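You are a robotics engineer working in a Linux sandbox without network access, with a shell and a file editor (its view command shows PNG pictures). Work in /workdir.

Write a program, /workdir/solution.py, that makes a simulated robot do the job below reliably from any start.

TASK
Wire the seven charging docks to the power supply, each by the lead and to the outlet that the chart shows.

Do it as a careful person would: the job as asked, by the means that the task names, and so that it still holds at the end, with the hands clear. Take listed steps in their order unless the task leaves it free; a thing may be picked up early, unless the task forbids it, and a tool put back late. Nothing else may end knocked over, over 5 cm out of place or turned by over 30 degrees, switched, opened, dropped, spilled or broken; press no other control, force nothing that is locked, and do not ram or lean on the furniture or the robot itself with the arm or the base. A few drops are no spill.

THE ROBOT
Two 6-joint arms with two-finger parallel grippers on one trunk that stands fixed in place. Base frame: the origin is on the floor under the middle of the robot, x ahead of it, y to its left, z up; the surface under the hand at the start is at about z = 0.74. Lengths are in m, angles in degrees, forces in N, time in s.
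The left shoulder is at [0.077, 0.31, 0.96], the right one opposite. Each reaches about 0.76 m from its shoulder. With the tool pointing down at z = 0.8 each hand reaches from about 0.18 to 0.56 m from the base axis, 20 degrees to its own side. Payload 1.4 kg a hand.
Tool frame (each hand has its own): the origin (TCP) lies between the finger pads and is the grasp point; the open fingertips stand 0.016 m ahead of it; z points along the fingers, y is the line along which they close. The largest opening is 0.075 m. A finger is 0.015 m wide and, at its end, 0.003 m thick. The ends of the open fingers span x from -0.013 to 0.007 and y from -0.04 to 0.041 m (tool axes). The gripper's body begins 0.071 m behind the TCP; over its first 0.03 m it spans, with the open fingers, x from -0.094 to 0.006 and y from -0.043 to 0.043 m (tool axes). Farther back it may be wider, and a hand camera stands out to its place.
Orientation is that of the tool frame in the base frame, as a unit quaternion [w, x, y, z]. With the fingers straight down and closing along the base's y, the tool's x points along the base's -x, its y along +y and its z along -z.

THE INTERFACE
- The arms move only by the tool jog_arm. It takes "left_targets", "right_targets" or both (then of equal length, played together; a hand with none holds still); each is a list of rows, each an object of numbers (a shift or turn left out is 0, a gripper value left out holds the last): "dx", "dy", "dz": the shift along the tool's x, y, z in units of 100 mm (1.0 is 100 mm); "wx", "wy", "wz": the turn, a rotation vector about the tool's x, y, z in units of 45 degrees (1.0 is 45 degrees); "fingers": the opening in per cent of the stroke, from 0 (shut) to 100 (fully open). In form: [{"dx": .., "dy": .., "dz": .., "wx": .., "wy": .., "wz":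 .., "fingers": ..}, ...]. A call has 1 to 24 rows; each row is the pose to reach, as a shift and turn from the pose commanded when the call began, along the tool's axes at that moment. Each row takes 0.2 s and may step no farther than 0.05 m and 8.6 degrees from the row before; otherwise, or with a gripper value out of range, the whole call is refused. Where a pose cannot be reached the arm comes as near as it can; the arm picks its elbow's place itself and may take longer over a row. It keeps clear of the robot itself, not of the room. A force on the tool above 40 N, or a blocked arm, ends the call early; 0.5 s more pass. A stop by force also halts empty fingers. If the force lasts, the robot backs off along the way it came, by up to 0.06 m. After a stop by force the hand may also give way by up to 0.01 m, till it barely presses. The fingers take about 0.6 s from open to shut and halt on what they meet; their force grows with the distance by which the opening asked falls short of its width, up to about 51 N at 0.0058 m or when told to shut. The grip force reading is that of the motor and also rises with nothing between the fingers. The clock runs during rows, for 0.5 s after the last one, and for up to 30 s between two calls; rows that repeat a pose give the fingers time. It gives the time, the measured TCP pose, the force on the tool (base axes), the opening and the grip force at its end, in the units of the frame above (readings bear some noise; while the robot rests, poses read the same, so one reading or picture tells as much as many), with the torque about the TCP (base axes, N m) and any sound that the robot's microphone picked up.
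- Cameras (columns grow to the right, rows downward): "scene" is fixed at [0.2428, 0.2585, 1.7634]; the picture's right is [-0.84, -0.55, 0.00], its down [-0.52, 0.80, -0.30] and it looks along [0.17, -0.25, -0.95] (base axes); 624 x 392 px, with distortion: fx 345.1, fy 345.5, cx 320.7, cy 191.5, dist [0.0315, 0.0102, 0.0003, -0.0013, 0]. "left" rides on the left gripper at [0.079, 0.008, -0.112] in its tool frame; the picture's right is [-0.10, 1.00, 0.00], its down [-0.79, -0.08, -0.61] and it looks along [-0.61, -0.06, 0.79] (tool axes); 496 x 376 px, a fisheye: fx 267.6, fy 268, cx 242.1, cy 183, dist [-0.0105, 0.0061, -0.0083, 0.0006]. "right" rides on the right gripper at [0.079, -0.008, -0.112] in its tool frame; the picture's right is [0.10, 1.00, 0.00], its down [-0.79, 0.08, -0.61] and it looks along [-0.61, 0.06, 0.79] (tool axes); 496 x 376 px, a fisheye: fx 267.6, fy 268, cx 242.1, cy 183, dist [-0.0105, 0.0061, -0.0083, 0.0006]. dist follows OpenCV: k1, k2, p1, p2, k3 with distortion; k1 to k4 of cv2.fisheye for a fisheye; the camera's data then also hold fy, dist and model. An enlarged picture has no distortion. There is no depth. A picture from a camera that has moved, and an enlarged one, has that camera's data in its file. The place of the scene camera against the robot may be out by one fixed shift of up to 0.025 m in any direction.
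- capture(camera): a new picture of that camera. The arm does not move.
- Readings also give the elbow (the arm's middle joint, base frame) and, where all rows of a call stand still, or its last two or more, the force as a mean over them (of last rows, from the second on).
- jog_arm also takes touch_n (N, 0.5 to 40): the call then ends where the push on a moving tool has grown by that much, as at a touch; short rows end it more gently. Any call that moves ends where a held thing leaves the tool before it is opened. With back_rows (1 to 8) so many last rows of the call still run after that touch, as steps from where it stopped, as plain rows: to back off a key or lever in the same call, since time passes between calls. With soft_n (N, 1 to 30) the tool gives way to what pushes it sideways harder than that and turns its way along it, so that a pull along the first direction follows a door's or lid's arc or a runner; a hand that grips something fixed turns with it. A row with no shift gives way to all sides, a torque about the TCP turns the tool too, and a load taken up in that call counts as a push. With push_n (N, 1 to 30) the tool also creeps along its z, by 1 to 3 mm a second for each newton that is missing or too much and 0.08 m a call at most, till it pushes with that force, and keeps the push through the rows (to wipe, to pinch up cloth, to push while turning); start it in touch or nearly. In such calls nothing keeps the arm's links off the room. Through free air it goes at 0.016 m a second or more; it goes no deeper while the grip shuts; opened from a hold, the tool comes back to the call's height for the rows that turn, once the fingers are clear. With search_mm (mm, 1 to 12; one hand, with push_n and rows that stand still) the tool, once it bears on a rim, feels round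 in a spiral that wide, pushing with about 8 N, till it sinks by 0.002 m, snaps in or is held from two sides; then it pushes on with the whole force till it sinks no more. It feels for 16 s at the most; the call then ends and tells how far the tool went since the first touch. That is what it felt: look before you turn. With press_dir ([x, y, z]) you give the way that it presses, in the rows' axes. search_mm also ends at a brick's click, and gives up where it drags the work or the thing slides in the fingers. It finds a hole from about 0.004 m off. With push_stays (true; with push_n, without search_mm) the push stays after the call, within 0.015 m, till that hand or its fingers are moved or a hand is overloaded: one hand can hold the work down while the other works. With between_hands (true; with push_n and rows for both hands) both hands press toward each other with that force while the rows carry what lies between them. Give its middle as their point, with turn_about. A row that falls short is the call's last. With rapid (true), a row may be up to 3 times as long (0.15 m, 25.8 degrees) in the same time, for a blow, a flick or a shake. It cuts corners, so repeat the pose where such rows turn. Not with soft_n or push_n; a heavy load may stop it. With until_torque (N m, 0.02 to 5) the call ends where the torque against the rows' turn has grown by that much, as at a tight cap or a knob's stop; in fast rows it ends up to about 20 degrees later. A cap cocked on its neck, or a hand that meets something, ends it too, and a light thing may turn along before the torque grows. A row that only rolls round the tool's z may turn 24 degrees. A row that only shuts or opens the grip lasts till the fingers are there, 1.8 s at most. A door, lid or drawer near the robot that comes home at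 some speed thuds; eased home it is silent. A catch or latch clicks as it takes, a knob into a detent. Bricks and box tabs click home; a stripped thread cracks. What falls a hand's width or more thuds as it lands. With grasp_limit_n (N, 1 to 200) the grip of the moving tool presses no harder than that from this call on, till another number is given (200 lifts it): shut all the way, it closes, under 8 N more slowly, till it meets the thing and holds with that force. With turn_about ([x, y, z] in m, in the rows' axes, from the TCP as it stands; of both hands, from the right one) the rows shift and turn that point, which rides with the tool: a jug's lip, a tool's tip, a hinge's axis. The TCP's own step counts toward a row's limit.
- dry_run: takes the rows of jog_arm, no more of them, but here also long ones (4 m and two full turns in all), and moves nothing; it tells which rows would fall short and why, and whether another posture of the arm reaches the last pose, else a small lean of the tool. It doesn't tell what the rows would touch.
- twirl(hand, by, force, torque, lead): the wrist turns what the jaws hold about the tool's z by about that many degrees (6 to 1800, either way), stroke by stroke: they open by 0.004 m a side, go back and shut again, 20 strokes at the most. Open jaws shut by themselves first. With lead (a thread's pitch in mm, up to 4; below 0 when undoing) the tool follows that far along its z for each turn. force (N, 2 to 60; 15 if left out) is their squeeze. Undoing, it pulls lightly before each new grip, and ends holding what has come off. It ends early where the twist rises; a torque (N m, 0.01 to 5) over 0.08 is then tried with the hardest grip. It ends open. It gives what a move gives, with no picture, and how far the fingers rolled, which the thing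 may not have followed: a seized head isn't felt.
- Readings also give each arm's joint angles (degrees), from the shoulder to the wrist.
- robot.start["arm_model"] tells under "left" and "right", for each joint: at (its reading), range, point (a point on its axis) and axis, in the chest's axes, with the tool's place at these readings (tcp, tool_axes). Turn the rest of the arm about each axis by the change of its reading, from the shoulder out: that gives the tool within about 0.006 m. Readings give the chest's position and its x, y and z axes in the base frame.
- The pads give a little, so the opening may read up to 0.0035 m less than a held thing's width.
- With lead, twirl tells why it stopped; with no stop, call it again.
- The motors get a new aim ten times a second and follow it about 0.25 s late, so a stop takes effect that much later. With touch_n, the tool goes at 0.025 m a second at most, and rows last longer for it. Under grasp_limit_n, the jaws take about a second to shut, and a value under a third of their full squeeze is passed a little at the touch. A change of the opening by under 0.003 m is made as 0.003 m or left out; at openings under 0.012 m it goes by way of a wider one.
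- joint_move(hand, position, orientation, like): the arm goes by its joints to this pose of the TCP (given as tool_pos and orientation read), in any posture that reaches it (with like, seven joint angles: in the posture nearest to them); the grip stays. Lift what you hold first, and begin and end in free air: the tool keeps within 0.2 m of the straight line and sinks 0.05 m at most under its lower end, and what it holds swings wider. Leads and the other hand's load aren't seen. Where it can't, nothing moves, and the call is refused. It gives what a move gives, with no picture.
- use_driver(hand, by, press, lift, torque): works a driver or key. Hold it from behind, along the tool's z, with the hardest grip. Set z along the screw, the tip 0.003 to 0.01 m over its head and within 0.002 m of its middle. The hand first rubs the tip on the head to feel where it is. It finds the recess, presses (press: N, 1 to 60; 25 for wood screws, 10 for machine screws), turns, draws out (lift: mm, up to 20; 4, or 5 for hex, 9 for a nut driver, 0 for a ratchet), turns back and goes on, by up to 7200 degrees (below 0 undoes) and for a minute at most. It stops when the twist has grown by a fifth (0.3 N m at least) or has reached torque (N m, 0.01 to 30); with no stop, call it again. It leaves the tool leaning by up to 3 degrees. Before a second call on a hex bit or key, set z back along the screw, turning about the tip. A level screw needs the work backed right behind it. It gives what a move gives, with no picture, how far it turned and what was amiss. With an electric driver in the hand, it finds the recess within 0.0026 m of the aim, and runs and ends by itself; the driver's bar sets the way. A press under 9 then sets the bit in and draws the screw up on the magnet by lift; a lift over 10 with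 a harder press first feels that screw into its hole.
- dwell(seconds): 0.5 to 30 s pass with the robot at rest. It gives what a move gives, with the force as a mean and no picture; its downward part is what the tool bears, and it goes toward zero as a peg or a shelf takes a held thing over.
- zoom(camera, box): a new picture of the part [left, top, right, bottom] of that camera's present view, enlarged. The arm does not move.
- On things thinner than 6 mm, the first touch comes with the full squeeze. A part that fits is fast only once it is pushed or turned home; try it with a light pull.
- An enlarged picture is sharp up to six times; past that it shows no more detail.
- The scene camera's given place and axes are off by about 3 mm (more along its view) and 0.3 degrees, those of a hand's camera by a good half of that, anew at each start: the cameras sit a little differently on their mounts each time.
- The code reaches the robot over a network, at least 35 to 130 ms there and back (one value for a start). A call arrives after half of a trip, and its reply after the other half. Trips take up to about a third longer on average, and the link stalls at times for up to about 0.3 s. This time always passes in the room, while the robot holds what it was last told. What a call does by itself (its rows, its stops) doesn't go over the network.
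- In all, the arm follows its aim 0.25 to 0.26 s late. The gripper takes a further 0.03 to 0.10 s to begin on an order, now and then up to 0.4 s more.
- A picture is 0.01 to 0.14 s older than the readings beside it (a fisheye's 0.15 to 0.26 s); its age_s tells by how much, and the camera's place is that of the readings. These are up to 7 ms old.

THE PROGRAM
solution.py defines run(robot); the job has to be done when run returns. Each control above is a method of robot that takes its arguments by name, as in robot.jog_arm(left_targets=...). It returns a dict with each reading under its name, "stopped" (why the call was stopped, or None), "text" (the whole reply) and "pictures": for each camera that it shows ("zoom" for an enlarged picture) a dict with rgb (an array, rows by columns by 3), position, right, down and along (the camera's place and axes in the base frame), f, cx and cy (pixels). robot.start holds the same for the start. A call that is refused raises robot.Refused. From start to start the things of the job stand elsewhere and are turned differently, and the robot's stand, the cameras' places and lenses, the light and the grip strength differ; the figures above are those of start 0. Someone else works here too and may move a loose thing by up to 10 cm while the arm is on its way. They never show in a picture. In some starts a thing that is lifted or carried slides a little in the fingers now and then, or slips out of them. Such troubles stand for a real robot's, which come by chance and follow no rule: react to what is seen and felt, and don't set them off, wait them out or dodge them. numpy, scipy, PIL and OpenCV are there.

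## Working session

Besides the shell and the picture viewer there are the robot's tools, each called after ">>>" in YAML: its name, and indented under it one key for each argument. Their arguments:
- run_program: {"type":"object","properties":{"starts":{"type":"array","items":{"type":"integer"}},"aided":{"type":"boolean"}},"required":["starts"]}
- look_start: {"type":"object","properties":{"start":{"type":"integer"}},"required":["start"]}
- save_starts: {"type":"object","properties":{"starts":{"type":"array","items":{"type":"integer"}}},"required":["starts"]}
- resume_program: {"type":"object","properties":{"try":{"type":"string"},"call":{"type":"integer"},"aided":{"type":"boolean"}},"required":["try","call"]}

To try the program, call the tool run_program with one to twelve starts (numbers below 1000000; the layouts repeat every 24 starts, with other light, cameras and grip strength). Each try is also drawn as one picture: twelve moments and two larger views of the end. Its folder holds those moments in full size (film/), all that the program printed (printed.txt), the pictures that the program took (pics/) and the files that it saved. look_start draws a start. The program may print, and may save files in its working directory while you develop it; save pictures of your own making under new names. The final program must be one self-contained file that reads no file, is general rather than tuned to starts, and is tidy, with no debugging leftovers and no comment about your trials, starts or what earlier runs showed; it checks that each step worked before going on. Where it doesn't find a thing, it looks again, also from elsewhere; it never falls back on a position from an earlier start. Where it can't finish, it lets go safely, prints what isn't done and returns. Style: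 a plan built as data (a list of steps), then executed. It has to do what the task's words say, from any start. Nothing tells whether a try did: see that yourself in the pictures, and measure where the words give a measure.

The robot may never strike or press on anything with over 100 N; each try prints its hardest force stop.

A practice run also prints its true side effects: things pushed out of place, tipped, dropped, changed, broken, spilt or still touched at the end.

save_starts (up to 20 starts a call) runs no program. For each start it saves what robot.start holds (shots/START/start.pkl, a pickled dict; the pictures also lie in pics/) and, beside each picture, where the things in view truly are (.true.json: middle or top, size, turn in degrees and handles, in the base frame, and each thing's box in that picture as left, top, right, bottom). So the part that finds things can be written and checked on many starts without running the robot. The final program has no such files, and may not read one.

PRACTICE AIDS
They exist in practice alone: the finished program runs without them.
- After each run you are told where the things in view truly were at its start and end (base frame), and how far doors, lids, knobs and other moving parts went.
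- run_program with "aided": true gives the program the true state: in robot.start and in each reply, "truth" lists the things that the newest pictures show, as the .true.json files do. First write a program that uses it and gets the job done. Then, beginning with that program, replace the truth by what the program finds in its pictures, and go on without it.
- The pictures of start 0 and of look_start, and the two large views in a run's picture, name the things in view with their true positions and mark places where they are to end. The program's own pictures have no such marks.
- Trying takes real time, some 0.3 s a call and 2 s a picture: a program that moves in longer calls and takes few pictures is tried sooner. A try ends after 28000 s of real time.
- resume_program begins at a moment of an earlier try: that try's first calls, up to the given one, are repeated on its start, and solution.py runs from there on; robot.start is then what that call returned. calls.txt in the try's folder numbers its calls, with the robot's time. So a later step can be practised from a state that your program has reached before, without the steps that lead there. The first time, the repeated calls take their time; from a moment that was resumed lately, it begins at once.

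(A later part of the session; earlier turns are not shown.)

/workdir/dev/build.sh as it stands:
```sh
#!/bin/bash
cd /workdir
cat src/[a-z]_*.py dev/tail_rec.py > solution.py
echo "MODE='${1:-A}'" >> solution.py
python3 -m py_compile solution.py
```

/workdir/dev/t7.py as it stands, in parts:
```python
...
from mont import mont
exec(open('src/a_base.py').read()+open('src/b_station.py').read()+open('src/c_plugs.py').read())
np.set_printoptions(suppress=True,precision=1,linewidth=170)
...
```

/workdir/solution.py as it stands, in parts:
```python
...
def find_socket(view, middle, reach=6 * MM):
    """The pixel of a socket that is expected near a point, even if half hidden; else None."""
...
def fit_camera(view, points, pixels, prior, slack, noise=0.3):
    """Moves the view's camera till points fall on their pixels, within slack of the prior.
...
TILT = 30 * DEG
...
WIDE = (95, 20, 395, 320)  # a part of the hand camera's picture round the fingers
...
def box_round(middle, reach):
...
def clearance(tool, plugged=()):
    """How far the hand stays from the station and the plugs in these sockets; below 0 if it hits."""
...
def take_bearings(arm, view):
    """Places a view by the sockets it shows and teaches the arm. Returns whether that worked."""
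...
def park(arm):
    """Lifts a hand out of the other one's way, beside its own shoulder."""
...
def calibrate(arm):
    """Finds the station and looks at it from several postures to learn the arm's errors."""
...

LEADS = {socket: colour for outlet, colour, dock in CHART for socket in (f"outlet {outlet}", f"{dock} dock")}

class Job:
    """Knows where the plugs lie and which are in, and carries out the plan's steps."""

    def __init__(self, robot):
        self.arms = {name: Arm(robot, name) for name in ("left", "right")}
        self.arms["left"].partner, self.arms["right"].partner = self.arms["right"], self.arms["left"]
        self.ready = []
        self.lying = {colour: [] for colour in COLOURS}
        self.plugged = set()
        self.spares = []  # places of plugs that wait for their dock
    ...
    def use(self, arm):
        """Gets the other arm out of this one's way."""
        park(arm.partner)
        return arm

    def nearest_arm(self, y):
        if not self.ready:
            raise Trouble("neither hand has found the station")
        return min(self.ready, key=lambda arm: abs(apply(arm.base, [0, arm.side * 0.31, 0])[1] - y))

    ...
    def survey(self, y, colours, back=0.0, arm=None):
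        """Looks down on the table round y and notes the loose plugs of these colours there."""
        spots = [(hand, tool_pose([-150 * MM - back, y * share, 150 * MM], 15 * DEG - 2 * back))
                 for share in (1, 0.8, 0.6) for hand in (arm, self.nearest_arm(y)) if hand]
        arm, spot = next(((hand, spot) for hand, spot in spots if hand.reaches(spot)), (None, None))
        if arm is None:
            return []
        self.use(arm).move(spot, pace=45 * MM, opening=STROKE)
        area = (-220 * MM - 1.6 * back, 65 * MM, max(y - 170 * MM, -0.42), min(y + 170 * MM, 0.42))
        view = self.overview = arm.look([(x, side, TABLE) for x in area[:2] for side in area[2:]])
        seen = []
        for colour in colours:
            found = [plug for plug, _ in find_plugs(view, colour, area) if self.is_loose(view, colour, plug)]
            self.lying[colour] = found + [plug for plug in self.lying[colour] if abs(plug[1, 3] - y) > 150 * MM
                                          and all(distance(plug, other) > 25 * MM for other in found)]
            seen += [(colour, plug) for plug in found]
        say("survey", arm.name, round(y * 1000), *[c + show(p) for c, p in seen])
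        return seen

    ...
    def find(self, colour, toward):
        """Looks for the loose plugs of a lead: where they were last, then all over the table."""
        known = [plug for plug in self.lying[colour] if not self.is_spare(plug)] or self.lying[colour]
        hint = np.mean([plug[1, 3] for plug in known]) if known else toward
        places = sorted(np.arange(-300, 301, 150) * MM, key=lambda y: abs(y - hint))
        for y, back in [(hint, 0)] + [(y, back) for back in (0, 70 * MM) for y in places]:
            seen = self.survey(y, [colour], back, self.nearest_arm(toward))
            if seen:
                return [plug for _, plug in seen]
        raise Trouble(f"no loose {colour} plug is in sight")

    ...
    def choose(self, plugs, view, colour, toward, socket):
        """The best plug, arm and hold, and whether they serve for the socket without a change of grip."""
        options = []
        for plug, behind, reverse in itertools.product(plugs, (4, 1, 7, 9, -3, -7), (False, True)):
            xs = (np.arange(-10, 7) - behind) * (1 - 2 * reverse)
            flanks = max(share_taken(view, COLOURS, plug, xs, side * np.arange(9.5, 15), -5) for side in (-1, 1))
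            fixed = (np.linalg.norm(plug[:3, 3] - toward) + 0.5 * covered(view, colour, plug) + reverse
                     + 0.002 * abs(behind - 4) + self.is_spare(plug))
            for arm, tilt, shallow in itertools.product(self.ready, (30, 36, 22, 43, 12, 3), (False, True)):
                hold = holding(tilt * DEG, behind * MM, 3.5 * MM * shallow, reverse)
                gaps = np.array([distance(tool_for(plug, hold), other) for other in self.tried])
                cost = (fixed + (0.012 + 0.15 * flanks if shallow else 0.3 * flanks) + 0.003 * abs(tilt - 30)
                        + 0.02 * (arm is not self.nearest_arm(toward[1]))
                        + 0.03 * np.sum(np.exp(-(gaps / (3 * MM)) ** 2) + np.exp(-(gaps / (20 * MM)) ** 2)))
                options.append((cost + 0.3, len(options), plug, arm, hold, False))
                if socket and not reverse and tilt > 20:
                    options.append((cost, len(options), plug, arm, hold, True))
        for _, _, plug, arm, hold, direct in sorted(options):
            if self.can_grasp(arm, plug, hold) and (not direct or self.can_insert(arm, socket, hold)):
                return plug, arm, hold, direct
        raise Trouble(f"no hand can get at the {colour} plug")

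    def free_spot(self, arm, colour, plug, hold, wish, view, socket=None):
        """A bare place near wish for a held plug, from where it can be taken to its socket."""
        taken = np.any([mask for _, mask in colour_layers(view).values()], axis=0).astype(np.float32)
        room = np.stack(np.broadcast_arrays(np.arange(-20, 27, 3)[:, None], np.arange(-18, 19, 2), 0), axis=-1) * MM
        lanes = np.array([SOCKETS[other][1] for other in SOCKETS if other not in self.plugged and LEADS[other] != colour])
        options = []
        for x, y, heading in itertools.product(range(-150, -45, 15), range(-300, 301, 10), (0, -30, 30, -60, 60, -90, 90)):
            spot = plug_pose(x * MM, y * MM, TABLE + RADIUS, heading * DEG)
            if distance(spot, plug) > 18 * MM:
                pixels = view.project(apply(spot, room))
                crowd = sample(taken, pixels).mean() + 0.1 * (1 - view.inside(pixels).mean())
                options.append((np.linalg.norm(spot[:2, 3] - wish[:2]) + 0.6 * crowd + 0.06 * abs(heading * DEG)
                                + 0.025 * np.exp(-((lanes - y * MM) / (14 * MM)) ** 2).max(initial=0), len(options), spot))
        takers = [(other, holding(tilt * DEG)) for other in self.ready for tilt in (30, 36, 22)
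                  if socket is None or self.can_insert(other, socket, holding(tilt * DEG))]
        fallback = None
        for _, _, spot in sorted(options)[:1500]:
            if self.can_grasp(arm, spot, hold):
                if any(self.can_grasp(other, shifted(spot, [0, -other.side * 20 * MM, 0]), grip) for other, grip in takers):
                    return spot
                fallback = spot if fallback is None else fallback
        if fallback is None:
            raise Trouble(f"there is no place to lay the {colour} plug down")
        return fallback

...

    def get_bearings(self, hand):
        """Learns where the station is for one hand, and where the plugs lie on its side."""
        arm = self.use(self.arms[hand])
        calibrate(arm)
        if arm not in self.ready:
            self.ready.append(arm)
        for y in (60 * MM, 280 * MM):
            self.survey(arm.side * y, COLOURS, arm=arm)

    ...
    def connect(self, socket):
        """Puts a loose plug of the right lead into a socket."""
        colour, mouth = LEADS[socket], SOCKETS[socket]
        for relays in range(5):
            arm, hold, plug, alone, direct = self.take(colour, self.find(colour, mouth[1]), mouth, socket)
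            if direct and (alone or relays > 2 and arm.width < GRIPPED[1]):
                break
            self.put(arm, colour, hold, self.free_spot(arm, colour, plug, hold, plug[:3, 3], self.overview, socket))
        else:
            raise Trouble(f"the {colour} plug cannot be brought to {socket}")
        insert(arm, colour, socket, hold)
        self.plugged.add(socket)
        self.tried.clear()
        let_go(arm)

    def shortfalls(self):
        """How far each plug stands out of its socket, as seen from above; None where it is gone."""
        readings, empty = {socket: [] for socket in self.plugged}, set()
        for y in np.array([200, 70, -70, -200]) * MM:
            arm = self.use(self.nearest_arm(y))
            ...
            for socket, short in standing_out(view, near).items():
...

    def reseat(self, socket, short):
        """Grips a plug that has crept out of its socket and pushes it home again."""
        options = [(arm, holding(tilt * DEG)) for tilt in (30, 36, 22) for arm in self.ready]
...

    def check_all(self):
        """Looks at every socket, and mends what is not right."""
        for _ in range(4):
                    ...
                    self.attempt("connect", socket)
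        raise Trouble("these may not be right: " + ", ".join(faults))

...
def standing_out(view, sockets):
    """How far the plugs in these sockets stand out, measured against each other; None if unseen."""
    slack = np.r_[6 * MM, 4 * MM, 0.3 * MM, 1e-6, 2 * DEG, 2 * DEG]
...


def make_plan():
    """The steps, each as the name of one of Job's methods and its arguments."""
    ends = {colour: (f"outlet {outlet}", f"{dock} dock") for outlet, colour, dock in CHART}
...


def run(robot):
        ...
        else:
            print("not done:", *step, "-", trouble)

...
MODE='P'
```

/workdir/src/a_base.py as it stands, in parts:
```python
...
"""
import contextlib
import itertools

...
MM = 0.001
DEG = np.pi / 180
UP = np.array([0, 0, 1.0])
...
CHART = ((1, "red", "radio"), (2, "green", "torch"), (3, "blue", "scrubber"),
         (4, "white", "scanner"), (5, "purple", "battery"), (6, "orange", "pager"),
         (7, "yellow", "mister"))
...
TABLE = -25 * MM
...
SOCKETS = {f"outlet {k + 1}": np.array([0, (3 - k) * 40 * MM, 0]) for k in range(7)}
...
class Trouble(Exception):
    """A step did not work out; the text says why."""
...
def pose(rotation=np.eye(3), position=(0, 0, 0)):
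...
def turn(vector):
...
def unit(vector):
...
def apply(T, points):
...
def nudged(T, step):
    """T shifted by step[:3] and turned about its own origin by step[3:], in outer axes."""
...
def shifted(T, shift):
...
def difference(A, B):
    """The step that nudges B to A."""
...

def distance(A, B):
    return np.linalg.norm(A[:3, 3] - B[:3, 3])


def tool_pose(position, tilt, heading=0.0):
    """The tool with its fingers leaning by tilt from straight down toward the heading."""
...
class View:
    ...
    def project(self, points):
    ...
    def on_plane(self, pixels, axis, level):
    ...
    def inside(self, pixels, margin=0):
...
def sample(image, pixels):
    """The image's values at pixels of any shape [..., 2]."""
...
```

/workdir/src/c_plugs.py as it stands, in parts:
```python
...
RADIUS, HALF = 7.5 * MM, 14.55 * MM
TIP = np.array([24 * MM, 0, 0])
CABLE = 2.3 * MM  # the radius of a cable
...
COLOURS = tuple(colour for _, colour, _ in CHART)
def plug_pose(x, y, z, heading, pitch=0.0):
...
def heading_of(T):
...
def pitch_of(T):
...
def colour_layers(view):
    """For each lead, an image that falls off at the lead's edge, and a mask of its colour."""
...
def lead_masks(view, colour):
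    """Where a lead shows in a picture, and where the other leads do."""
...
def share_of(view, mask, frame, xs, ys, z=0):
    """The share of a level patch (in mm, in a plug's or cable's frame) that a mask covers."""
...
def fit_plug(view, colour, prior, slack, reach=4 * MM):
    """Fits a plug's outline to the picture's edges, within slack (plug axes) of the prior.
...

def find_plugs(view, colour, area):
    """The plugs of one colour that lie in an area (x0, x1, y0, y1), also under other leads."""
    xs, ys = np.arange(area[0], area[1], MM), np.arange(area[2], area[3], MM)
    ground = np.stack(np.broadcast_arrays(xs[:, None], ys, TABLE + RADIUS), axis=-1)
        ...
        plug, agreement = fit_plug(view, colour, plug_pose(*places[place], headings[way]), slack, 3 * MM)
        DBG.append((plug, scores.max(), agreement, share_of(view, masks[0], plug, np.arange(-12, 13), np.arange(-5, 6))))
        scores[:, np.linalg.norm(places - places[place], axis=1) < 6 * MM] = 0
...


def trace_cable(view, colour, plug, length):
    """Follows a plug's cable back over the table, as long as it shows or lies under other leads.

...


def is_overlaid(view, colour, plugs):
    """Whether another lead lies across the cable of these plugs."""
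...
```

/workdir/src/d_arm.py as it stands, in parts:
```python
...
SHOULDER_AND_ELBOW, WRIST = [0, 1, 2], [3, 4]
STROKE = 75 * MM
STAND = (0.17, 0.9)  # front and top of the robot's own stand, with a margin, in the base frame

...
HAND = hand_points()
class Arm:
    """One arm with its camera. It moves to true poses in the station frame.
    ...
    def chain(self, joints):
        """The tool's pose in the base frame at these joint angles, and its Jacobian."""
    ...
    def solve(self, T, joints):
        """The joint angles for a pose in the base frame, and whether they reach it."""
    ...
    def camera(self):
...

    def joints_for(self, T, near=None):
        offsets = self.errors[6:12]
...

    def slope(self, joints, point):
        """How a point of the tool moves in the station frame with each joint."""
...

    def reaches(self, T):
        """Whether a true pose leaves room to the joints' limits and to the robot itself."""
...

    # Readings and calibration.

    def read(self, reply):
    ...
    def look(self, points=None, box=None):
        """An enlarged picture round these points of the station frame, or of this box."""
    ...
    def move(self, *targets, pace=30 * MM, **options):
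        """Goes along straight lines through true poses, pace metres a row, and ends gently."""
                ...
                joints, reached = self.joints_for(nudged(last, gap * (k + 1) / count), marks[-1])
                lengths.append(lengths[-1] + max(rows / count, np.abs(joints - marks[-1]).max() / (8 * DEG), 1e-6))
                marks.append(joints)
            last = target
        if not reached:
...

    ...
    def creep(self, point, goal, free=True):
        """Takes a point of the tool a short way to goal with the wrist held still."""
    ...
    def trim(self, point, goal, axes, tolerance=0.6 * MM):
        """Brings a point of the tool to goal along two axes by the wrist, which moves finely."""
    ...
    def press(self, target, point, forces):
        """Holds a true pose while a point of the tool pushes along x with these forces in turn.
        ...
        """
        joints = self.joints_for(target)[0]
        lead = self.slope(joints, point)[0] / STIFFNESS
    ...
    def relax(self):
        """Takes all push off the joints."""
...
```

```bash
cd /workdir; python3 - <<'E'
import re,glob,numpy as np
ok=[];bad=[]
for f in glob.glob('runs/01[45]*/printed.txt'):
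    cur=None
    for l in open(f):
        if 'poke' in l:
            cur=[np.array(re.findall(r'-?\d+\.\d*',l.split('poke')[1]),float)]
        elif 'push' in l and cur is not None:
            v=np.array(re.findall(r'-?\d+\.\d*',l.split(') [')[1]),float)
            if 'snap' in l: ok.append(cur+[v]); cur=None
            elif '(0, 0)' in l: bad.append(cur+[v,f[5:16]]); cur=None
            else: cur.append(v)
A=np.array([np.r_[c[0],c[1]] for c in ok]); print('ok poke,4N',np.percentile(A,[0,3,50,97,100],axis=0).round(1))
B=np.array([c[2] for c in ok]); print('ok 20N',np.percentile(B,[0,3,50,97,100],axis=0).round(1))
for c in bad: print(c[-1],*[np.round(v).astype(int).tolist() for v in c[:-1]])
E
```

```text
ok poke,4N [[ 2.4 -3.1 -5.6  3.9 -2.9 -3.8]
 [ 3.1 -2.2 -4.4  4.9 -1.7 -1.4]
 [ 4.6  0.  -1.   6.5  0.3  0.4]
 [ 6.8  2.4  0.6  8.5  1.8  2.1]
 [ 7.8  3.   5.4  9.5  3.1  2.8]]
ok 20N [[ 6.400e+00 -6.700e+00 -1.800e+00]
 [ 9.700e+00 -4.300e+00 -4.000e-01]
 [ 1.430e+01  1.000e-01  1.100e+00]
 [ 2.110e+01  3.900e+00  4.400e+00]
 [ 1.273e+02  6.000e+00  1.448e+02]]
014_start6/ [4, -1, 0] [6, -2, 2] [10, -1, 4] [11, -1, 5] [-2, 0, 1]
014_start21 [9, -2, 0] [10, -2, 5] [-7, 3, -11]
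014_start21 [9, 0, 0] [11, 0, 5] [-8, 5, -12]
014_start21 [9, -2, 1] [12, -2, 8] [-4, 2, -9]
014_start21 [6, -1, -1] [13, -2, 7] [-7, 4, -11]
014_start21 [8, 0, 1] [13, 2, 8] [-5, 7, -10]
014_start21 [9, -1, 2] [14, -1, 4] [19, 1, 7] [-5, 4, -5]
014_start2/ [3, 1, -1] [5, 0, 0] [10, 0, 4] [11, 0, 4] [-5, 0, -2]
014_start13 [6, -1, 0] [10, -2, 5] [-11, -9, -15]
014_start13 [7, -1, 0] [11, 0, 2] [20, 1, 3] [9, 3, 3]
014_start13 [5, -3, -1] [14, -10, 14] [-6, 3, -8]
014_start13 [4, -3, -2] [12, -7, 9] [-7, 3, -9]
014_start13 [4, -3, -2] [13, -8, 9] [-4, 2, -9]
014_start13 [5, -4, -2] [14, -9, 11] [-4, 1, -7]
014_start13 [6, -4, -1] [14, -8, 5] [-6, 2, -8]
014_start13 [6, -4, -2] [14, -9, 5] [-5, 2, -9]
014_start13 [7, -2, 0] [16, -6, 12] [-10, 6, -14]
014_start13 [6, -1, 0] [8, 1, 2] [17, 6, 8] [6, -4, 6]
014_start13 [3, -2, -2] [5, 1, 0] [10, 0, 1] [12, 0, 1] [9, 2, 0]
014_start13 [3, -1, -3] [6, 0, 0] [10, 0, 1] [11, 0, 1] [-5, 0, -4]
014_start13 [3, 0, -3] [7, 1, 1] [10, 1, 1] [12, 1, 2] [-5, 0, -3]
014_start13 [4, 0, -2] [6, 0, -1] [9, 0, 0] [9, 0, 0] [-7, -1, -6]
014_start13 [4, 1, -2] [6, -2, 0] [10, -2, 1] [10, -2, 1] [-6, 0, -4]
014_start13 [4, 2, -1] [5, 2, 0] [10, 2, 1] [11, 2, 1] [-5, 1, -4]
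014_start13 [5, 1, -1] [6, 1, 0] [10, 0, 3] [12, 0, 4] [-4, 0, -2]
014_start13 [5, 0, -1] [6, 0, 0] [11, 0, 1] [11, 0, 0] [-6, 0, -5]
014_start13 [5, -1, -2] [7, 0, 1] [11, 0, 2] [11, 0, 2] [-5, -1, -4]
014_start13 [5, 0, 0] [6, 0, 1] [6, 0, 2] [7, -1, 2] [-14, -5, -10]
014_start13 [5, -2, -1] [7, -1, 0] [10, -2, 0] [12, -2, 1] [-9, -3, -7]
014_start13 [5, -1, -1] [7, 1, 1] [11, 2, 0] [11, 2, 0] [-6, 0, -6]
014_start13 [6, 0, 0] [7, 0, 1] [11, 1, 3] [11, 1, 3] [-3, 0, -2]
014_start13 [3, 0, -1] [5, 0, -1] [-5, 0, -2]
014_start13 [4, 0, -1] [6, 0, 0] [11, 0, 3] [13, 0, 4] [10, 1, 3]
014_start13 [5, 0, -1] [7, 0, 0] [11, 0, 1] [13, 0, 2] [-4, 1, -4]
014_start13 [5, 0, -1] [6, -1, 0] [11, 0, 3] [12, 0, 3] [-5, 1, -3]
014_start13 [4, 0, -1] [6, 0, -1] [9, 0, -1] [11, 0, 0] [-7, 0, -6]
014_start13 [4, 0, -1] [6, -2, 0] [10, -2, 1] [10, -2, 1] [-4, 0, -4]
014_start13 [4, -1, -1] [5, -1, -1] [5, -2, -1] [5, -2, 0] [-11, -3, -9]
014_start13 [4, 0, 0] [5, 0, 0] [5, -1, 1] [10, 0, 3] [-3, 0, -1]
014_start13 [5, -2, -1] [6, 0, 0] [9, 0, 1] [9, 0, 1] [-10, -4, -9]
014_start13 [4, 0, 1] [6, 0, 1] [9, 0, 2] [10, -1, 3] [-9, -1, -5]
014_start13 [4, 0, -1] [5, 0, -1] [9, 0, 0] [10, 0, 1] [-11, -4, -9]
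014_start13 [4, 0, -2] [5, -1, 0] [8, -2, 1] [10, -2, 2] [-10, -4, -8]
014_start13 [4, 2, 0] [6, 2, 1] [8, 2, 1] [11, 2, 2] [-9, 0, -6]
014_start13 [3, 0, -2] [5, 0, -1] [6, -1, 0] [6, -1, 0] [-14, -3, -10]
014_start13 [8, -3, 2] [10, -2, 6] [-5, 1, -7]
014_start13 [7, -1, 0] [12, 0, 3] [11, 0, 3] [17, 0, 3] [-2, -2, -3]
014_start13 [8, -3, 2] [12, -3, 7] [-3, -1, -5]
014_start13 [7, -2, 1] [13, 0, 3] [12, -1, 3] [14, 0, 5] [-8, 4, -8]
014_start13 [7, -2, 2] [13, -1, 5] [-8, 2, -7]
014_start13 [7, -1, 1] [13, -2, 5] [-9, 1, -10]
015_start13 [5, 0, 0] [-3, -7, -21] [-3, 1, 0]
015_start7/ [4, 3, -3] [5, 4, -2] [5, 4, -2] [6, 4, -1] [-12, 3, -10]
015_start7/ [6, 2, 0] [8, 3, 1] [9, 2, 2] [10, 2, 2] [-14, 9, -11]
015_start7/ [8, -1, 1] [9, 0, 2] [14, 1, 5] [-1, -2, 3]
014_start0/ [7, 0, 1] [8, 1, 4] [13, -1, 7] [-3, 1, -3]
015_start2/ [5, -2, -4] [6, -3, -3] [7, -2, -3] [7, -3, -2] [-10, -9, -13]
015_start22 [4, -1, 0] [8, -1, 6] [-9, 0, -6]
015_start22 [6, -1, 4] [8, 0, 8] [-11, 5, -6]
015_start22 [6, -1, 1] [8, 0, 3] [14, 3, 7] [-3, -1, -3]
014_start7/ [3, 1, -2] [11, 4, 5] [-8, -1, -4]
014_start7/ [8, 0, 0] [9, 0, 1] [14, 1, 1] [17, 1, 2] [14, 2, 2]
014_start16 [6, -1, 2] [7, -1, 3] [12, 0, 5] [-7, -1, -2]
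```

```bash
cd /workdir; python3 - <<'E'
s=open('src/c_plugs.py').read()
old=s[s.index("        DBG.append("):s.index("def trace_cable")]
new='''        merit = scores.max() + agreement
        scores[:, np.linalg.norm(places - places[place], axis=1) < 6 * MM] = 0
        if (agreement > 0.45 and merit > 1.12 and share_of(view, masks[0], plug, range(-12, 13), range(-5, 6)) > 0.4
                and not any(overlaps(other, plug[:3, 3]) for _, other in plugs)):
            plugs.append((merit, plug))
            scores[:, overlaps(plug, places)] = 0
    return sorted(plugs, key=lambda found: -found[0])


'''
s=s.replace(old,new)
s=s.replace('''def find_plugs(view, colour, area):
    """The plugs of one colour that lie in an area (x0, x1, y0, y1), also under other leads."""
''','''def overlaps(plug, places):
    """Whether these places are too near a plug to be the middle of another one."""
    along, aside, _ = np.abs(apply(np.linalg.inv(plug), places)).T
    return (along < 27 * MM) & (aside < 11.5 * MM)


def find_plugs(view, colour, area):
    """The plugs of one colour that lie in an area (x0, x1, y0, y1), also under other leads.

    Returns (merit, pose) for each, the surest first; the merit is about 2 at best.
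    """
''')
open('src/c_plugs.py','w').write(s)

s=open('src/a_base.py').read()
s=s.replace("import contextlib\n","import collections\nimport contextlib\n")
s=s.replace('''def distance(A, B):''','''def stages(A, B, stride):
    """Poses on the straight way from A to B, at most a stride apart; the last one is B."""
    gap = difference(B, A)
    count = int(np.linalg.norm(gap[:3]) / stride) + 1
    return [nudged(A, gap * (k + 1) / count) for k in range(count)]


def distance(A, B):''')
open('src/a_base.py','w').write(s)

s=open('src/d_arm.py').read()
s=s.replace('''STROKE = 75 * MM
''','''POSTURE = np.array([0, 35, 100, 25, 90, 0]) * DEG  # joint angles in the middle of the work
STROKE = 75 * MM
''')
old=s[s.index("    def joints_for("):s.index("    def slope(")]
new='''    def joints_for(self, T, near=POSTURE):
        """The joint angles for a true pose, and whether they reach it."""
        offsets = self.errors[6:12]
        joints, reached = self.solve(np.linalg.inv(self.base) @ T, near + offsets)
        return (joints - offsets, reached) if reached or near is POSTURE else self.joints_for(T)

'''
s=s.replace(old,new)
old=s[s.index("    def reaches("):s.index("    # Readings and calibration")]
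new='''    def reaches(self, T, elbow=45 * DEG):
        """Whether a true pose leaves the elbow this bent, and room to the limits and the robot."""
        joints, reached = self.joints_for(T)
        low, high = self.limits + np.array([[3, 72, 3, 3, 3, 3], [-3, -3, -14, -2, -3, -3]]) * DEG
        x, _, z = apply(self.chain(joints)[0], HAND).T
        return bool(reached and joints[2] > elbow and np.all((low < joints) & (joints < high))
                    and np.all((x > STAND[0]) | (z > STAND[1])))

'''
s=s.replace(old,new)
s=s.replace('''                lengths.append(lengths[-1] + max(rows / count, np.abs(joints - marks[-1]).max() / (8 * DEG), 1e-6))
                marks.append(joints)
''','''                if reached:
                    swing = np.abs(joints - marks[-1]).max() / (8 * DEG)
                    lengths.append(lengths[-1] + max(rows / count, swing, 1e-6))
                    marks.append(joints)
''')
s=s.replace("joints = self.joints_for(target)[0]","joints = self.joints_for(target, self.joints)[0]")
open('src/d_arm.py','w').write(s)
E
cat > src/f_hand.py <<'E'
# ------------------------------------------------------------------------- handling one plug

OPENING = 22 * MM
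GRIPPED = (12 * MM, 14.4 * MM)  # the opening that is read with a plug's body alone in the fingers
EMPTY = 0.5 * MM  # an opening under this means that the fingers hold nothing
HEEL = np.array([6 * MM, 0, 16 * MM])  # the rear corner of the fingertips, in the tool frame
CARRY = 80 * MM  # the height at which a plug clears the station's sockets and the other leads
CLEAR = -135 * MM  # plugs this far back lie behind the loops of the leads that are wired
AT_REST = np.r_[4 * MM, 4 * MM, 1.5 * MM, 1e-6, 3 * DEG, 3 * DEG]  # slack of a plug seen before
IN_HAND = np.r_[4 * MM, 2 * MM, 1.5 * MM, 1e-6, 6 * DEG, 2 * DEG]  # slack of a held plug


def holding(tilt=TILT, behind=4 * MM, shallower=0.0, reverse=False):
    """The pose of a held plug in the tool frame, with the fingertips behind its middle."""
    plug = plug_pose(behind + 16 * MM * np.sin(tilt), 0, -11 * MM - shallower, np.pi * reverse)
    return np.linalg.inv(tool_pose([0, 0, 0], tilt)) @ plug


def seated(socket, short=0.0):
    """The pose of a plug in a socket, or this far short of it."""
    return pose(position=SOCKETS[socket] - [HALF + short, 0, 0])


def tool_for(plug, hold):
    return plug @ np.linalg.inv(hold)


def is_firm(arm, hold):
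    """Whether the fingers have a plug's body so squarely that it cannot slip under a push."""
    along, _, height = apply(np.linalg.inv(hold), HEEL)
    return -15.5 * MM < along < 1 * MM and height < 0.5 * MM and 12.9 * MM < arm.width < GRIPPED[1]


def can_insert(arm, socket, hold, elbow=45 * DEG, room=6 * MM):
    tool = tool_for(seated(socket), hold)
    above = shifted(tool, [-42 * MM, 0, CARRY - SOCKETS[socket][2]])
    return clearance(tool) > room and arm.reaches(tool, elbow) and arm.reaches(above, elbow)


def backed_off(arm, tool, rise, back):
    """A pose above this one and behind it, as far as the arm has room for that."""
    forward = unit(np.cross(tool[:3, 1], UP))
    spots = [shifted(tool, UP * rise - forward * back * share) for share in (1, 0.6, 0.3, 0)]
    return next(filter(arm.reaches, spots), spots[-1])


def hover(arm, place, hold, opening):
    """Comes in from behind, under what hangs over a place, and looks at it from close by."""
    tool = tool_for(place, hold)
    arm.move(backed_off(arm, tool, 75 * MM, 40 * MM), opening=opening)
    arm.move(backed_off(arm, tool, 30 * MM, 14 * MM), pace=20 * MM)
    return arm.look(box_round(place[:3, 3] + UP * 5 * MM, [34 * MM, 30 * MM, 17 * MM]))


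def close_on(arm, place, hold):
    """Lowers the fingers the last of the way round a plug or a cable, and shuts them."""
    cradle, middle = hold[:3, 3], place[:3, 3]
    arm.move(shifted(tool_for(place, hold), UP * 12 * MM), pace=10 * MM)
    arm.trim(cradle, middle, place[:3, :2].T, 1 * MM)
    arm.creep(cradle, middle, free=False)
    short = (apply(arm.tool, cradle) - middle)[2]
    if short > 2 * MM:
        arm.creep(cradle, middle - UP * min(short, 5 * MM), free=False)
    say("down", round(short * 1000, 1), (apply(arm.tool, cradle) - middle) * 1000)
    arm.grip(0)


def grasp(arm, colour, plug, hold, sight=UP):
    """Comes down on a plug and closes on it. Returns its pose in the hand.

    The plug may lie higher than was thought, along the line of sight on which it was seen.
    """
    view = hover(arm, plug, hold, OPENING)
    x, y = plug[:2, 3]
    priors = [shifted(plug, sight / sight[2] * rise * MM) for rise in (0, 6, 12)]
    priors += [other for _, other in find_plugs(view, colour, (x - 16 * MM, x + 16 * MM, y - 16 * MM, y + 16 * MM))
               if other[:3, 0] @ plug[:3, 0] > 0.9 and abs((other[:3, 3] - plug[:3, 3]) @ plug[:3, 1]) < 9 * MM]
    fits = [fit_plug(view, colour, prior, AT_REST, 5 * MM) for prior in priors]
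    say("hover", *[show(p) + " %.2f" % a for p, a in fits])
    plug, agreement = max(fits, key=lambda fit: fit[1] - 0.01 * fit[0][2, 3] / MM - 0.01 * distance(fit[0], plug) / MM)
    if agreement < 0.4:
        raise Trouble(f"the {colour} plug is no longer where it was")
    close_on(arm, plug, hold)
    if arm.width > GRIPPED[1]:
        say("too wide", arm.width)
        arm.grip(OPENING - 2 * MM)
        arm.creep(hold[:3, 3], plug[:3, 3] + UP * 3.5 * MM, free=False)
        arm.grip(0)
    say("grip", arm.width)
    if arm.width < GRIPPED[0]:
        raise Trouble(f"the fingers missed the {colour} plug")
    slip = (np.linalg.inv(plug) @ arm.tool @ hold)[:3, 3]
    return hold @ pose(position=-slip * [1, 0, 1])


def grasp_cable(arm, colour, place, hold):
    """Comes down on a cable that lies on the table and closes on it."""
    view = hover(arm, place, hold, 17 * MM)
    own, offsets = lead_masks(view, colour)[0], np.arange(-9, 9.1, 0.5)
    shares = [share_of(view, own, place, range(-6, 7), offset + np.arange(-2.5, 3)) - 0.02 * abs(offset)
              for offset in offsets]
    say("cable", offsets[np.argmax(shares)], round(max(shares), 2))
    if max(shares) < 0.4:
        raise Trouble(f"the {colour} cable is no longer where it was")
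    close_on(arm, shifted(place, place[:3, 1] * offsets[np.argmax(shares)] * MM), hold)
    say("grip", arm.width)
    if arm.width < EMPTY:
        raise Trouble(f"the fingers missed the {colour} cable")


def check_hold(arm, colour, hold, also=()):
    """Measures how the plug sits in the fingers. Returns that and the picture."""
    view = arm.look(np.vstack([apply(arm.tool @ hold, box_round([0, 0, 0], [20 * MM, 16 * MM, 14 * MM])), *also]))
    plug, agreement = fit_plug(view, colour, arm.tool @ hold, IN_HAND)
    say("held", show(tool_pose([0, 0, 0], TILT) @ np.linalg.inv(arm.tool) @ plug), round(agreement, 2), "heel", apply(np.linalg.inv(plug) @ arm.tool, HEEL) * 1000, "expected", apply(np.linalg.inv(hold), HEEL) * 1000, "w", arm.width)
    if arm.width < GRIPPED[0] or agreement < 0.35:
        raise Trouble(f"the {colour} plug sits badly in the fingers")
    return np.linalg.inv(arm.tool) @ plug, view


def haul(arm, colour, *tools, pace=25 * MM):
    """Takes what the hand holds through these poses in stages, feeling for a snagged lead."""
    least = GRIPPED[0] if arm.width > GRIPPED[0] else EMPTY
    for tool in tools:
        for stage in stages(arm.tool, tool, 70 * MM):
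            before = arm.tool
            arm.move(stage, pace=pace)
            say("  haul", show(arm.tool @ holding()), "strain %.1f" % (arm.strain / DEG), arm.width)
            if arm.width < least:
                raise Trouble(f"the {colour} lead slipped out of the fingers")
            if arm.strain > 5 * DEG:
                arm.move(before, free=False)
                raise Trouble(f"the {colour} lead is snagged")


def carry(arm, colour, hold, goal, height):
    """Takes the held plug over to goal at this height."""
    rise = height - (arm.tool @ hold)[2, 3]
    lift = [backed_off(arm, arm.tool, rise, 0.3 * rise)] if rise > 12 * MM else []
    over = [tool_for(shifted(goal, UP * (height - goal[2, 3])), hold)] if height > goal[2, 3] + 8 * MM else []
    haul(arm, colour, *lift, *over, tool_for(goal, hold))


def draw_out(arm, colour, outlet, landing):
    """Lifts a lead by the held plug till it hangs clear of the others, and lays it on top of them.

    The other plug comes down near landing, pointing at the station, and the hand ends near outlet.
    """
    def aloft(x, y, z):
        spots = [tool_pose(np.array([x, y + arm.side * inward, z]) * MM, tilt * DEG)
                 for inward in range(0, 300, 30) for tilt in (30, 45, 60, 75, 90)]
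        return next(filter(arm.reaches, spots), arm.tool)

    x, y = min(arm.tool[0, 3] / MM, -90), arm.tool[1, 3] / MM
    back, side = landing / MM
    haul(arm, colour, *(aloft(x, y, z) for z in (130, 250, 360, 460)), aloft(back + 50, side, 460),
         aloft(back + 50, side, 360), aloft(back - 50, side, 260), aloft(-110, (side + outlet / MM) / 2, 130))


def withdraw(arm):
    """Lifts a hand above the leads."""
    rise = 115 * MM - arm.tool[2, 3]
    if rise > 10 * MM:
        arm.move(backed_off(arm, arm.tool, rise, 35 * MM))


def let_go(arm):
    """Opens the fingers a little and lifts them clear."""
    arm.relax()
    arm.grip(OPENING)
    arm.move(backed_off(arm, arm.tool, 36 * MM, 9 * MM), pace=12 * MM, free=False)
    withdraw(arm)


def lay_down(arm, colour, hold, spot):
    far = np.linalg.norm(difference(spot, arm.tool @ hold)[:2]) > 80 * MM
    carry(arm, colour, hold, shifted(spot, UP * 12 * MM), 50 * MM if far else 20 * MM)
    arm.creep(hold[:3, 3], spot[:3, 3] + UP * 1 * MM, free=False)
    let_go(arm)


def tug(arm, colour, hold, spot):
    """Draws a plug by its held cable out from under what lies on it, and trails it to a spot."""
    out = shifted(arm.tool, UP * 10 * MM - (arm.tool @ hold)[:3, 0] * 35 * MM)
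    end = shifted(tool_for(spot, hold), UP * 8 * MM)
    way = [out] if arm.reaches(out) and clearance(out) > 0 else []
    if abs(difference(end, (way or [arm.tool])[0])[:3] @ spot[:3, 1]) > 25 * MM:
        way.append(shifted(end, UP * 25 * MM + spot[:3, 0] * 45 * MM))
    haul(arm, colour, *way, end, pace=15 * MM)
    let_go(arm)


def push(arm, hold, mouth, depth, forces):
    """Pushes the held plug along the socket's axis. Returns how far its tip is from the mouth."""
    tip = apply(hold, TIP)
    arm.press(tool_for(pose(position=mouth - TIP + [depth, 0, 0]), hold), tip, forces)
    say("  push", forces, (apply(arm.tool, tip) - mouth) * 1000, arm.width, arm.sounds)
    return apply(arm.tool, tip) - mouth


def push_home(arm, hold, mouth):
    """Pushes ever harder while the plug stays on the socket's axis. Returns whether it went in."""
    def is_straight(off):
        return np.abs(off[1:]).max() < 5 * MM and is_firm(arm, hold)

    arm.sounds = ""
    for depth, forces, deepest in ((8, (4, 4), 14), (10, (8, 11, 11), 18), (11, (11, 15, 18, 20, 20), 20),
                                   (12, (12, 18, 23, 26, 26), 22)):
        off = push(arm, hold, mouth, depth * MM, forces)
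        if "snap" in arm.sounds:
            return True
        if off[0] > deepest * MM or not is_straight(off):
            break
    off = push(arm, hold, mouth, -10 * MM, (0, 0))
    if off[0] > 0 and is_straight(off):
        push(arm, hold, mouth, 12 * MM, (10, 18, 24, 28, 31, 31))
        return True
    return False


def insert(arm, colour, socket, hold):
    """Lines the held plug up with the socket by sight and pushes it in till it snaps."""
    mouth, across = SOCKETS[socket], np.eye(3)[1:]

    def line_up():
        arm.move(tool_for(seated(socket, 32 * MM), hold), tool_for(seated(socket, 22 * MM), hold), pace=8 * MM)

    def measure():
        measured, view = check_hold(arm, colour, hold, box_round(mouth, [0, 10 * MM, 10 * MM]))
        if not (is_firm(arm, measured) and can_insert(arm, socket, measured, 33 * DEG, 2 * MM)):
            raise Trouble(f"the {colour} plug has shifted in the fingers")
        return measured, view

    carry(arm, colour, hold, seated(socket, 42 * MM), CARRY)
    line_up()
    take_bearings(arm, arm.look(box=WIDE))
    for aside in np.array([(0, 0, 0), (0, 0, -1.5), (0, 0, 1.5), (0, 2, 0), (0, -2, 0)]) * MM:
        hold, view = measure()
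        if np.linalg.norm(difference(arm.tool @ hold, seated(socket))[4:]) > 2.5 * DEG:
            line_up()
            hold, view = measure()
        pixel = find_socket(view, mouth)
        goal = (mouth if pixel is None else view.on_plane(pixel, 0, mouth[0])) + aside
        tip = apply(hold, TIP)
        say("socket", pixel is not None, (goal - mouth) * 1000, "tip", (apply(arm.tool, tip) - goal) * 1000, "bias", arm.bias / DEG, "elbow %d" % (arm.joints[2] / DEG))
        arm.trim(tip, goal, across, 1.5 * MM)
        arm.creep(tip, goal - [3 * MM, 0, 0])
        arm.trim(tip, goal, across)
        say("near", (apply(arm.tool, tip) - goal) * 1000)
        if np.abs(across @ (apply(arm.tool, tip) - goal)).max() < 2 * MM:
            arm.creep(tip, goal + [7 * MM, 0, 0], free=False)
            say("poke", (apply(arm.tool, tip) - goal) * 1000)
            if push_home(arm, hold, goal):
                return
        line_up()
    raise Trouble(f"the {colour} plug does not go into {socket}")


def free_hand(arm):
    """Lays down whatever a hand holds after a step went wrong, and lifts it."""
    x, y, z = arm.tool[:3, 3]
    if EMPTY < arm.width < 16 * MM and z > 5 * MM:
        spots = [tool_pose([min(x, back), y, TABLE + 23 * MM], tilt) for back in (CLEAR, -90 * MM) for tilt in (TILT, 0)]
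        down = next(filter(arm.reaches, spots), spots[2])
        with contextlib.suppress(Trouble):
            arm.move(shifted(arm.tool, [down[0, 3] - x, 0, 0]), down, pace=15 * MM, free=False)
    with contextlib.suppress(Trouble):
        if arm.width < OPENING - 1 * MM or z < 20 * MM:
            let_go(arm)
        withdraw(arm)


E
cat > src/g_job.py <<'E'
# ------------------------------------------------------------------------------------ the job

LEADS = {socket: colour for outlet, colour, dock in CHART for socket in (f"outlet {outlet}", f"{dock} dock")}

# A way to take a plug: to "insert" it at once, to "move" it first, or to "tug" it by its cable.
# The place is what the fingers close on, and the hold is that place in the tool frame.
Grip = collections.namedtuple("Grip", "cost purpose plug arm place hold")


class Job:
    """Knows where the plugs lie and which are in, and carries out the plan's steps."""

    def __init__(self, robot):
        self.arms = {name: Arm(robot, name) for name in ("left", "right")}
        self.arms["left"].partner, self.arms["right"].partner = self.arms["right"], self.arms["left"]
        self.ready = []  # the arms that know where the station is
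        self.lying = {colour: [] for colour in COLOURS}  # loose plugs, the last seen at the end
        self.plugged = set()
        self.tried = []  # the grips made since the last plug went in
        self.overview = None

    def use(self, arm):
        """Gets the other arm out of this one's way."""
        park(arm.partner)
        return arm

    def nearest_arm(self, y):
        if not self.ready:
            raise Trouble("neither hand has found the station")
        return min(self.ready, key=lambda arm: abs(apply(arm.base, [0, arm.side * 0.31, 0])[1] - y))

    def loose_ends(self, colour):
        return 2 - sum(LEADS[socket] == colour for socket in self.plugged)

    # Finding plugs.

    def loose_plugs(self, view, colour, area):
        """The plugs of a lead that a picture shows lying in an area, not those in sockets."""
        eye = view.camera[:3, 3]
        homes = [seated(socket)[:3, 3] for socket in self.plugged if LEADS[socket] == colour]
        found = [(merit, plug) for merit, plug in find_plugs(view, colour, area)
                 if all(np.linalg.norm(np.cross(home - eye, unit(plug[:3, 3] - eye))) > 11 * MM for home in homes)]
        return [plug for rank, (merit, plug) in enumerate(found[:self.loose_ends(colour)]) if rank == 0 or merit > 1.35]

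    def survey(self, y, colours, arm, x=-215 * MM, tilt=0.0):
        """Looks down on the table round y and notes the loose plugs of these colours there."""
        spots = [(hand, tool_pose([x, y * share, 160 * MM], tilt))
                 for share in (1, 0.8, 0.6) for hand in (arm, self.nearest_arm(y))]
        arm, spot = next(((hand, spot) for hand, spot in spots if hand.reaches(spot)), (None, None))
        if arm is None:
            return []
        self.use(arm).move(spot, pace=45 * MM, opening=STROKE)
        area = (x - 85 * MM, 65 * MM, max(y - 170 * MM, -0.42), min(y + 170 * MM, 0.42))
        self.overview = arm.look([(depth, side, TABLE) for depth in area[:2] for side in area[2:]])
        seen = []
        for colour in colours:
            found = self.loose_plugs(self.overview, colour, area)
            others = [plug for plug in self.lying[colour] if all(distance(plug, new) > 25 * MM for new in found)]
            self.lying[colour] = (others + found)[-2:]
            seen += found
        say("survey", arm.name, round(y * 1000), *[c + show(p) for c in colours for p in self.lying[c] if any(p is q for q in seen)])
        return seen

    def find(self, colour, toward):
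        """Looks for the loose plugs of a lead: where they were last, then all over the table."""
        known = [plug[1, 3] for plug in self.lying[colour]] or [toward]
        hint = np.mean([y for y in known if abs(y - known[-1]) < 120 * MM])
        places = [hint] + sorted(np.arange(-300, 301, 120) * MM, key=lambda y: abs(y - hint))
        stances = ((-215 * MM, 0), (-140 * MM, 12 * DEG))
        for y, stance in itertools.product(places, stances):
            seen = self.survey(y, [colour], self.nearest_arm(toward), *stance)
            if seen:
                return seen
        raise Trouble(f"no loose {colour} plug is in sight")

    def inspect(self, arm, colour, plug):
        """Looks down on a plug and its cable from close by. Returns the plugs there and the picture."""
        heading = (heading_of(plug) + np.pi / 2) % np.pi - np.pi / 2
        spots = ((hand, tool_pose(plug[:3, 3] + turn([0, 0, heading * share]) @ [-back * MM, 0, 125 * MM],
                                  tilt * DEG, heading * share))
                 for share in (1, 0.5, 0) for hand in (arm, self.nearest_arm(plug[1, 3]))
                 for back, tilt in ((40, 0), (25, 10), (0, 0), (60, 20), (100, 20)))
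        arm, spot = next(((hand, spot) for hand, spot in spots
                          if clearance(spot, self.plugged) > 10 * MM and hand.reaches(spot)), (None, None))
        if arm is None:
            return [plug], self.overview
        self.use(arm).move(spot, pace=40 * MM, opening=STROKE)
        view = arm.look(np.vstack([box_round(plug[:3, 3], [45 * MM, 65 * MM, 0]), apply(plug, [-120 * MM, 0, 0])]))
        x, y = plug[:2, 3]
        return self.loose_plugs(view, colour, (x - 50 * MM, x + 50 * MM, y - 60 * MM, y + 60 * MM)), view

    # Choosing how to take a plug and where to put it.

    def can_grasp(self, arm, place, hold):
        tools = [shifted(tool_for(place, hold), UP * rise * MM) for rise in (0, 75, 20, 40)]
        return all(clearance(tool, self.plugged) > 1 * MM for tool in tools) and all(map(arm.reaches, tools[:2]))

    def body_grips(self, view, colour, plug, socket):
        """Ways to take a plug by its body, dearer the more other things lie on it or beside it."""
        own, others = lead_masks(view, colour)
        leads = np.maximum(own, others)
        straight = {(arm, tilt): 0.04 * (not can_insert(arm, socket, holding(tilt * DEG), 58 * DEG))
                    for arm in self.ready for tilt in (30, 36, 22, 43) if socket}
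        for behind, reverse in itertools.product((4, 1, 7, -3, -7), (False, True)):
            xs = (np.arange(-9, 12) - behind) * (1 - 2 * reverse)
            near, wide = (max(share_of(view, leads, plug, xs, side * np.arange(10, far)) for side in (-1, 1))
                          for far in (15, 23))
            crowding = (1.3 * share_of(view, others, plug, xs, range(-6, 7), 3) + 0.5 * max(0, wide - 0.45)
                        + 0.4 * share_of(view, others, plug, range(-14, 20), range(-6, 7), 3))
            for arm, tilt, shallow in itertools.product(self.ready, (30, 36, 22, 43, 12, 3), (False, True)):
                hold = holding(tilt * DEG, behind * MM, 3.5 * MM * shallow, reverse)
                cost = (crowding + (0.04 + 0.15 * near if shallow else 0.35 * near) + 0.002 * abs(behind - 4)
                        + 0.002 * abs(tilt - 30) + 0.3 * reverse)
                yield Grip(cost + 0.2, "move", plug, arm, plug, hold)
                if (arm, tilt) in straight and behind > 0 and not reverse:
                    yield Grip(cost + straight[arm, tilt], "insert", plug, arm, plug, hold)

    def cable_grips(self, view, colour, plug):
        """Ways to take a plug's cable where it lies bare on the table."""
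        own, others = lead_masks(view, colour)
        leads, beside = np.maximum(own, others), np.r_[-12:-4, 5:13]
        tugs = sum(grip.purpose == "tug" for grip in self.tried)
        for frame in trace_cable(view, colour, plug, 125 * MM)[5:-1]:
            place = shifted(frame, UP * (TABLE + CABLE - frame[2, 3]))
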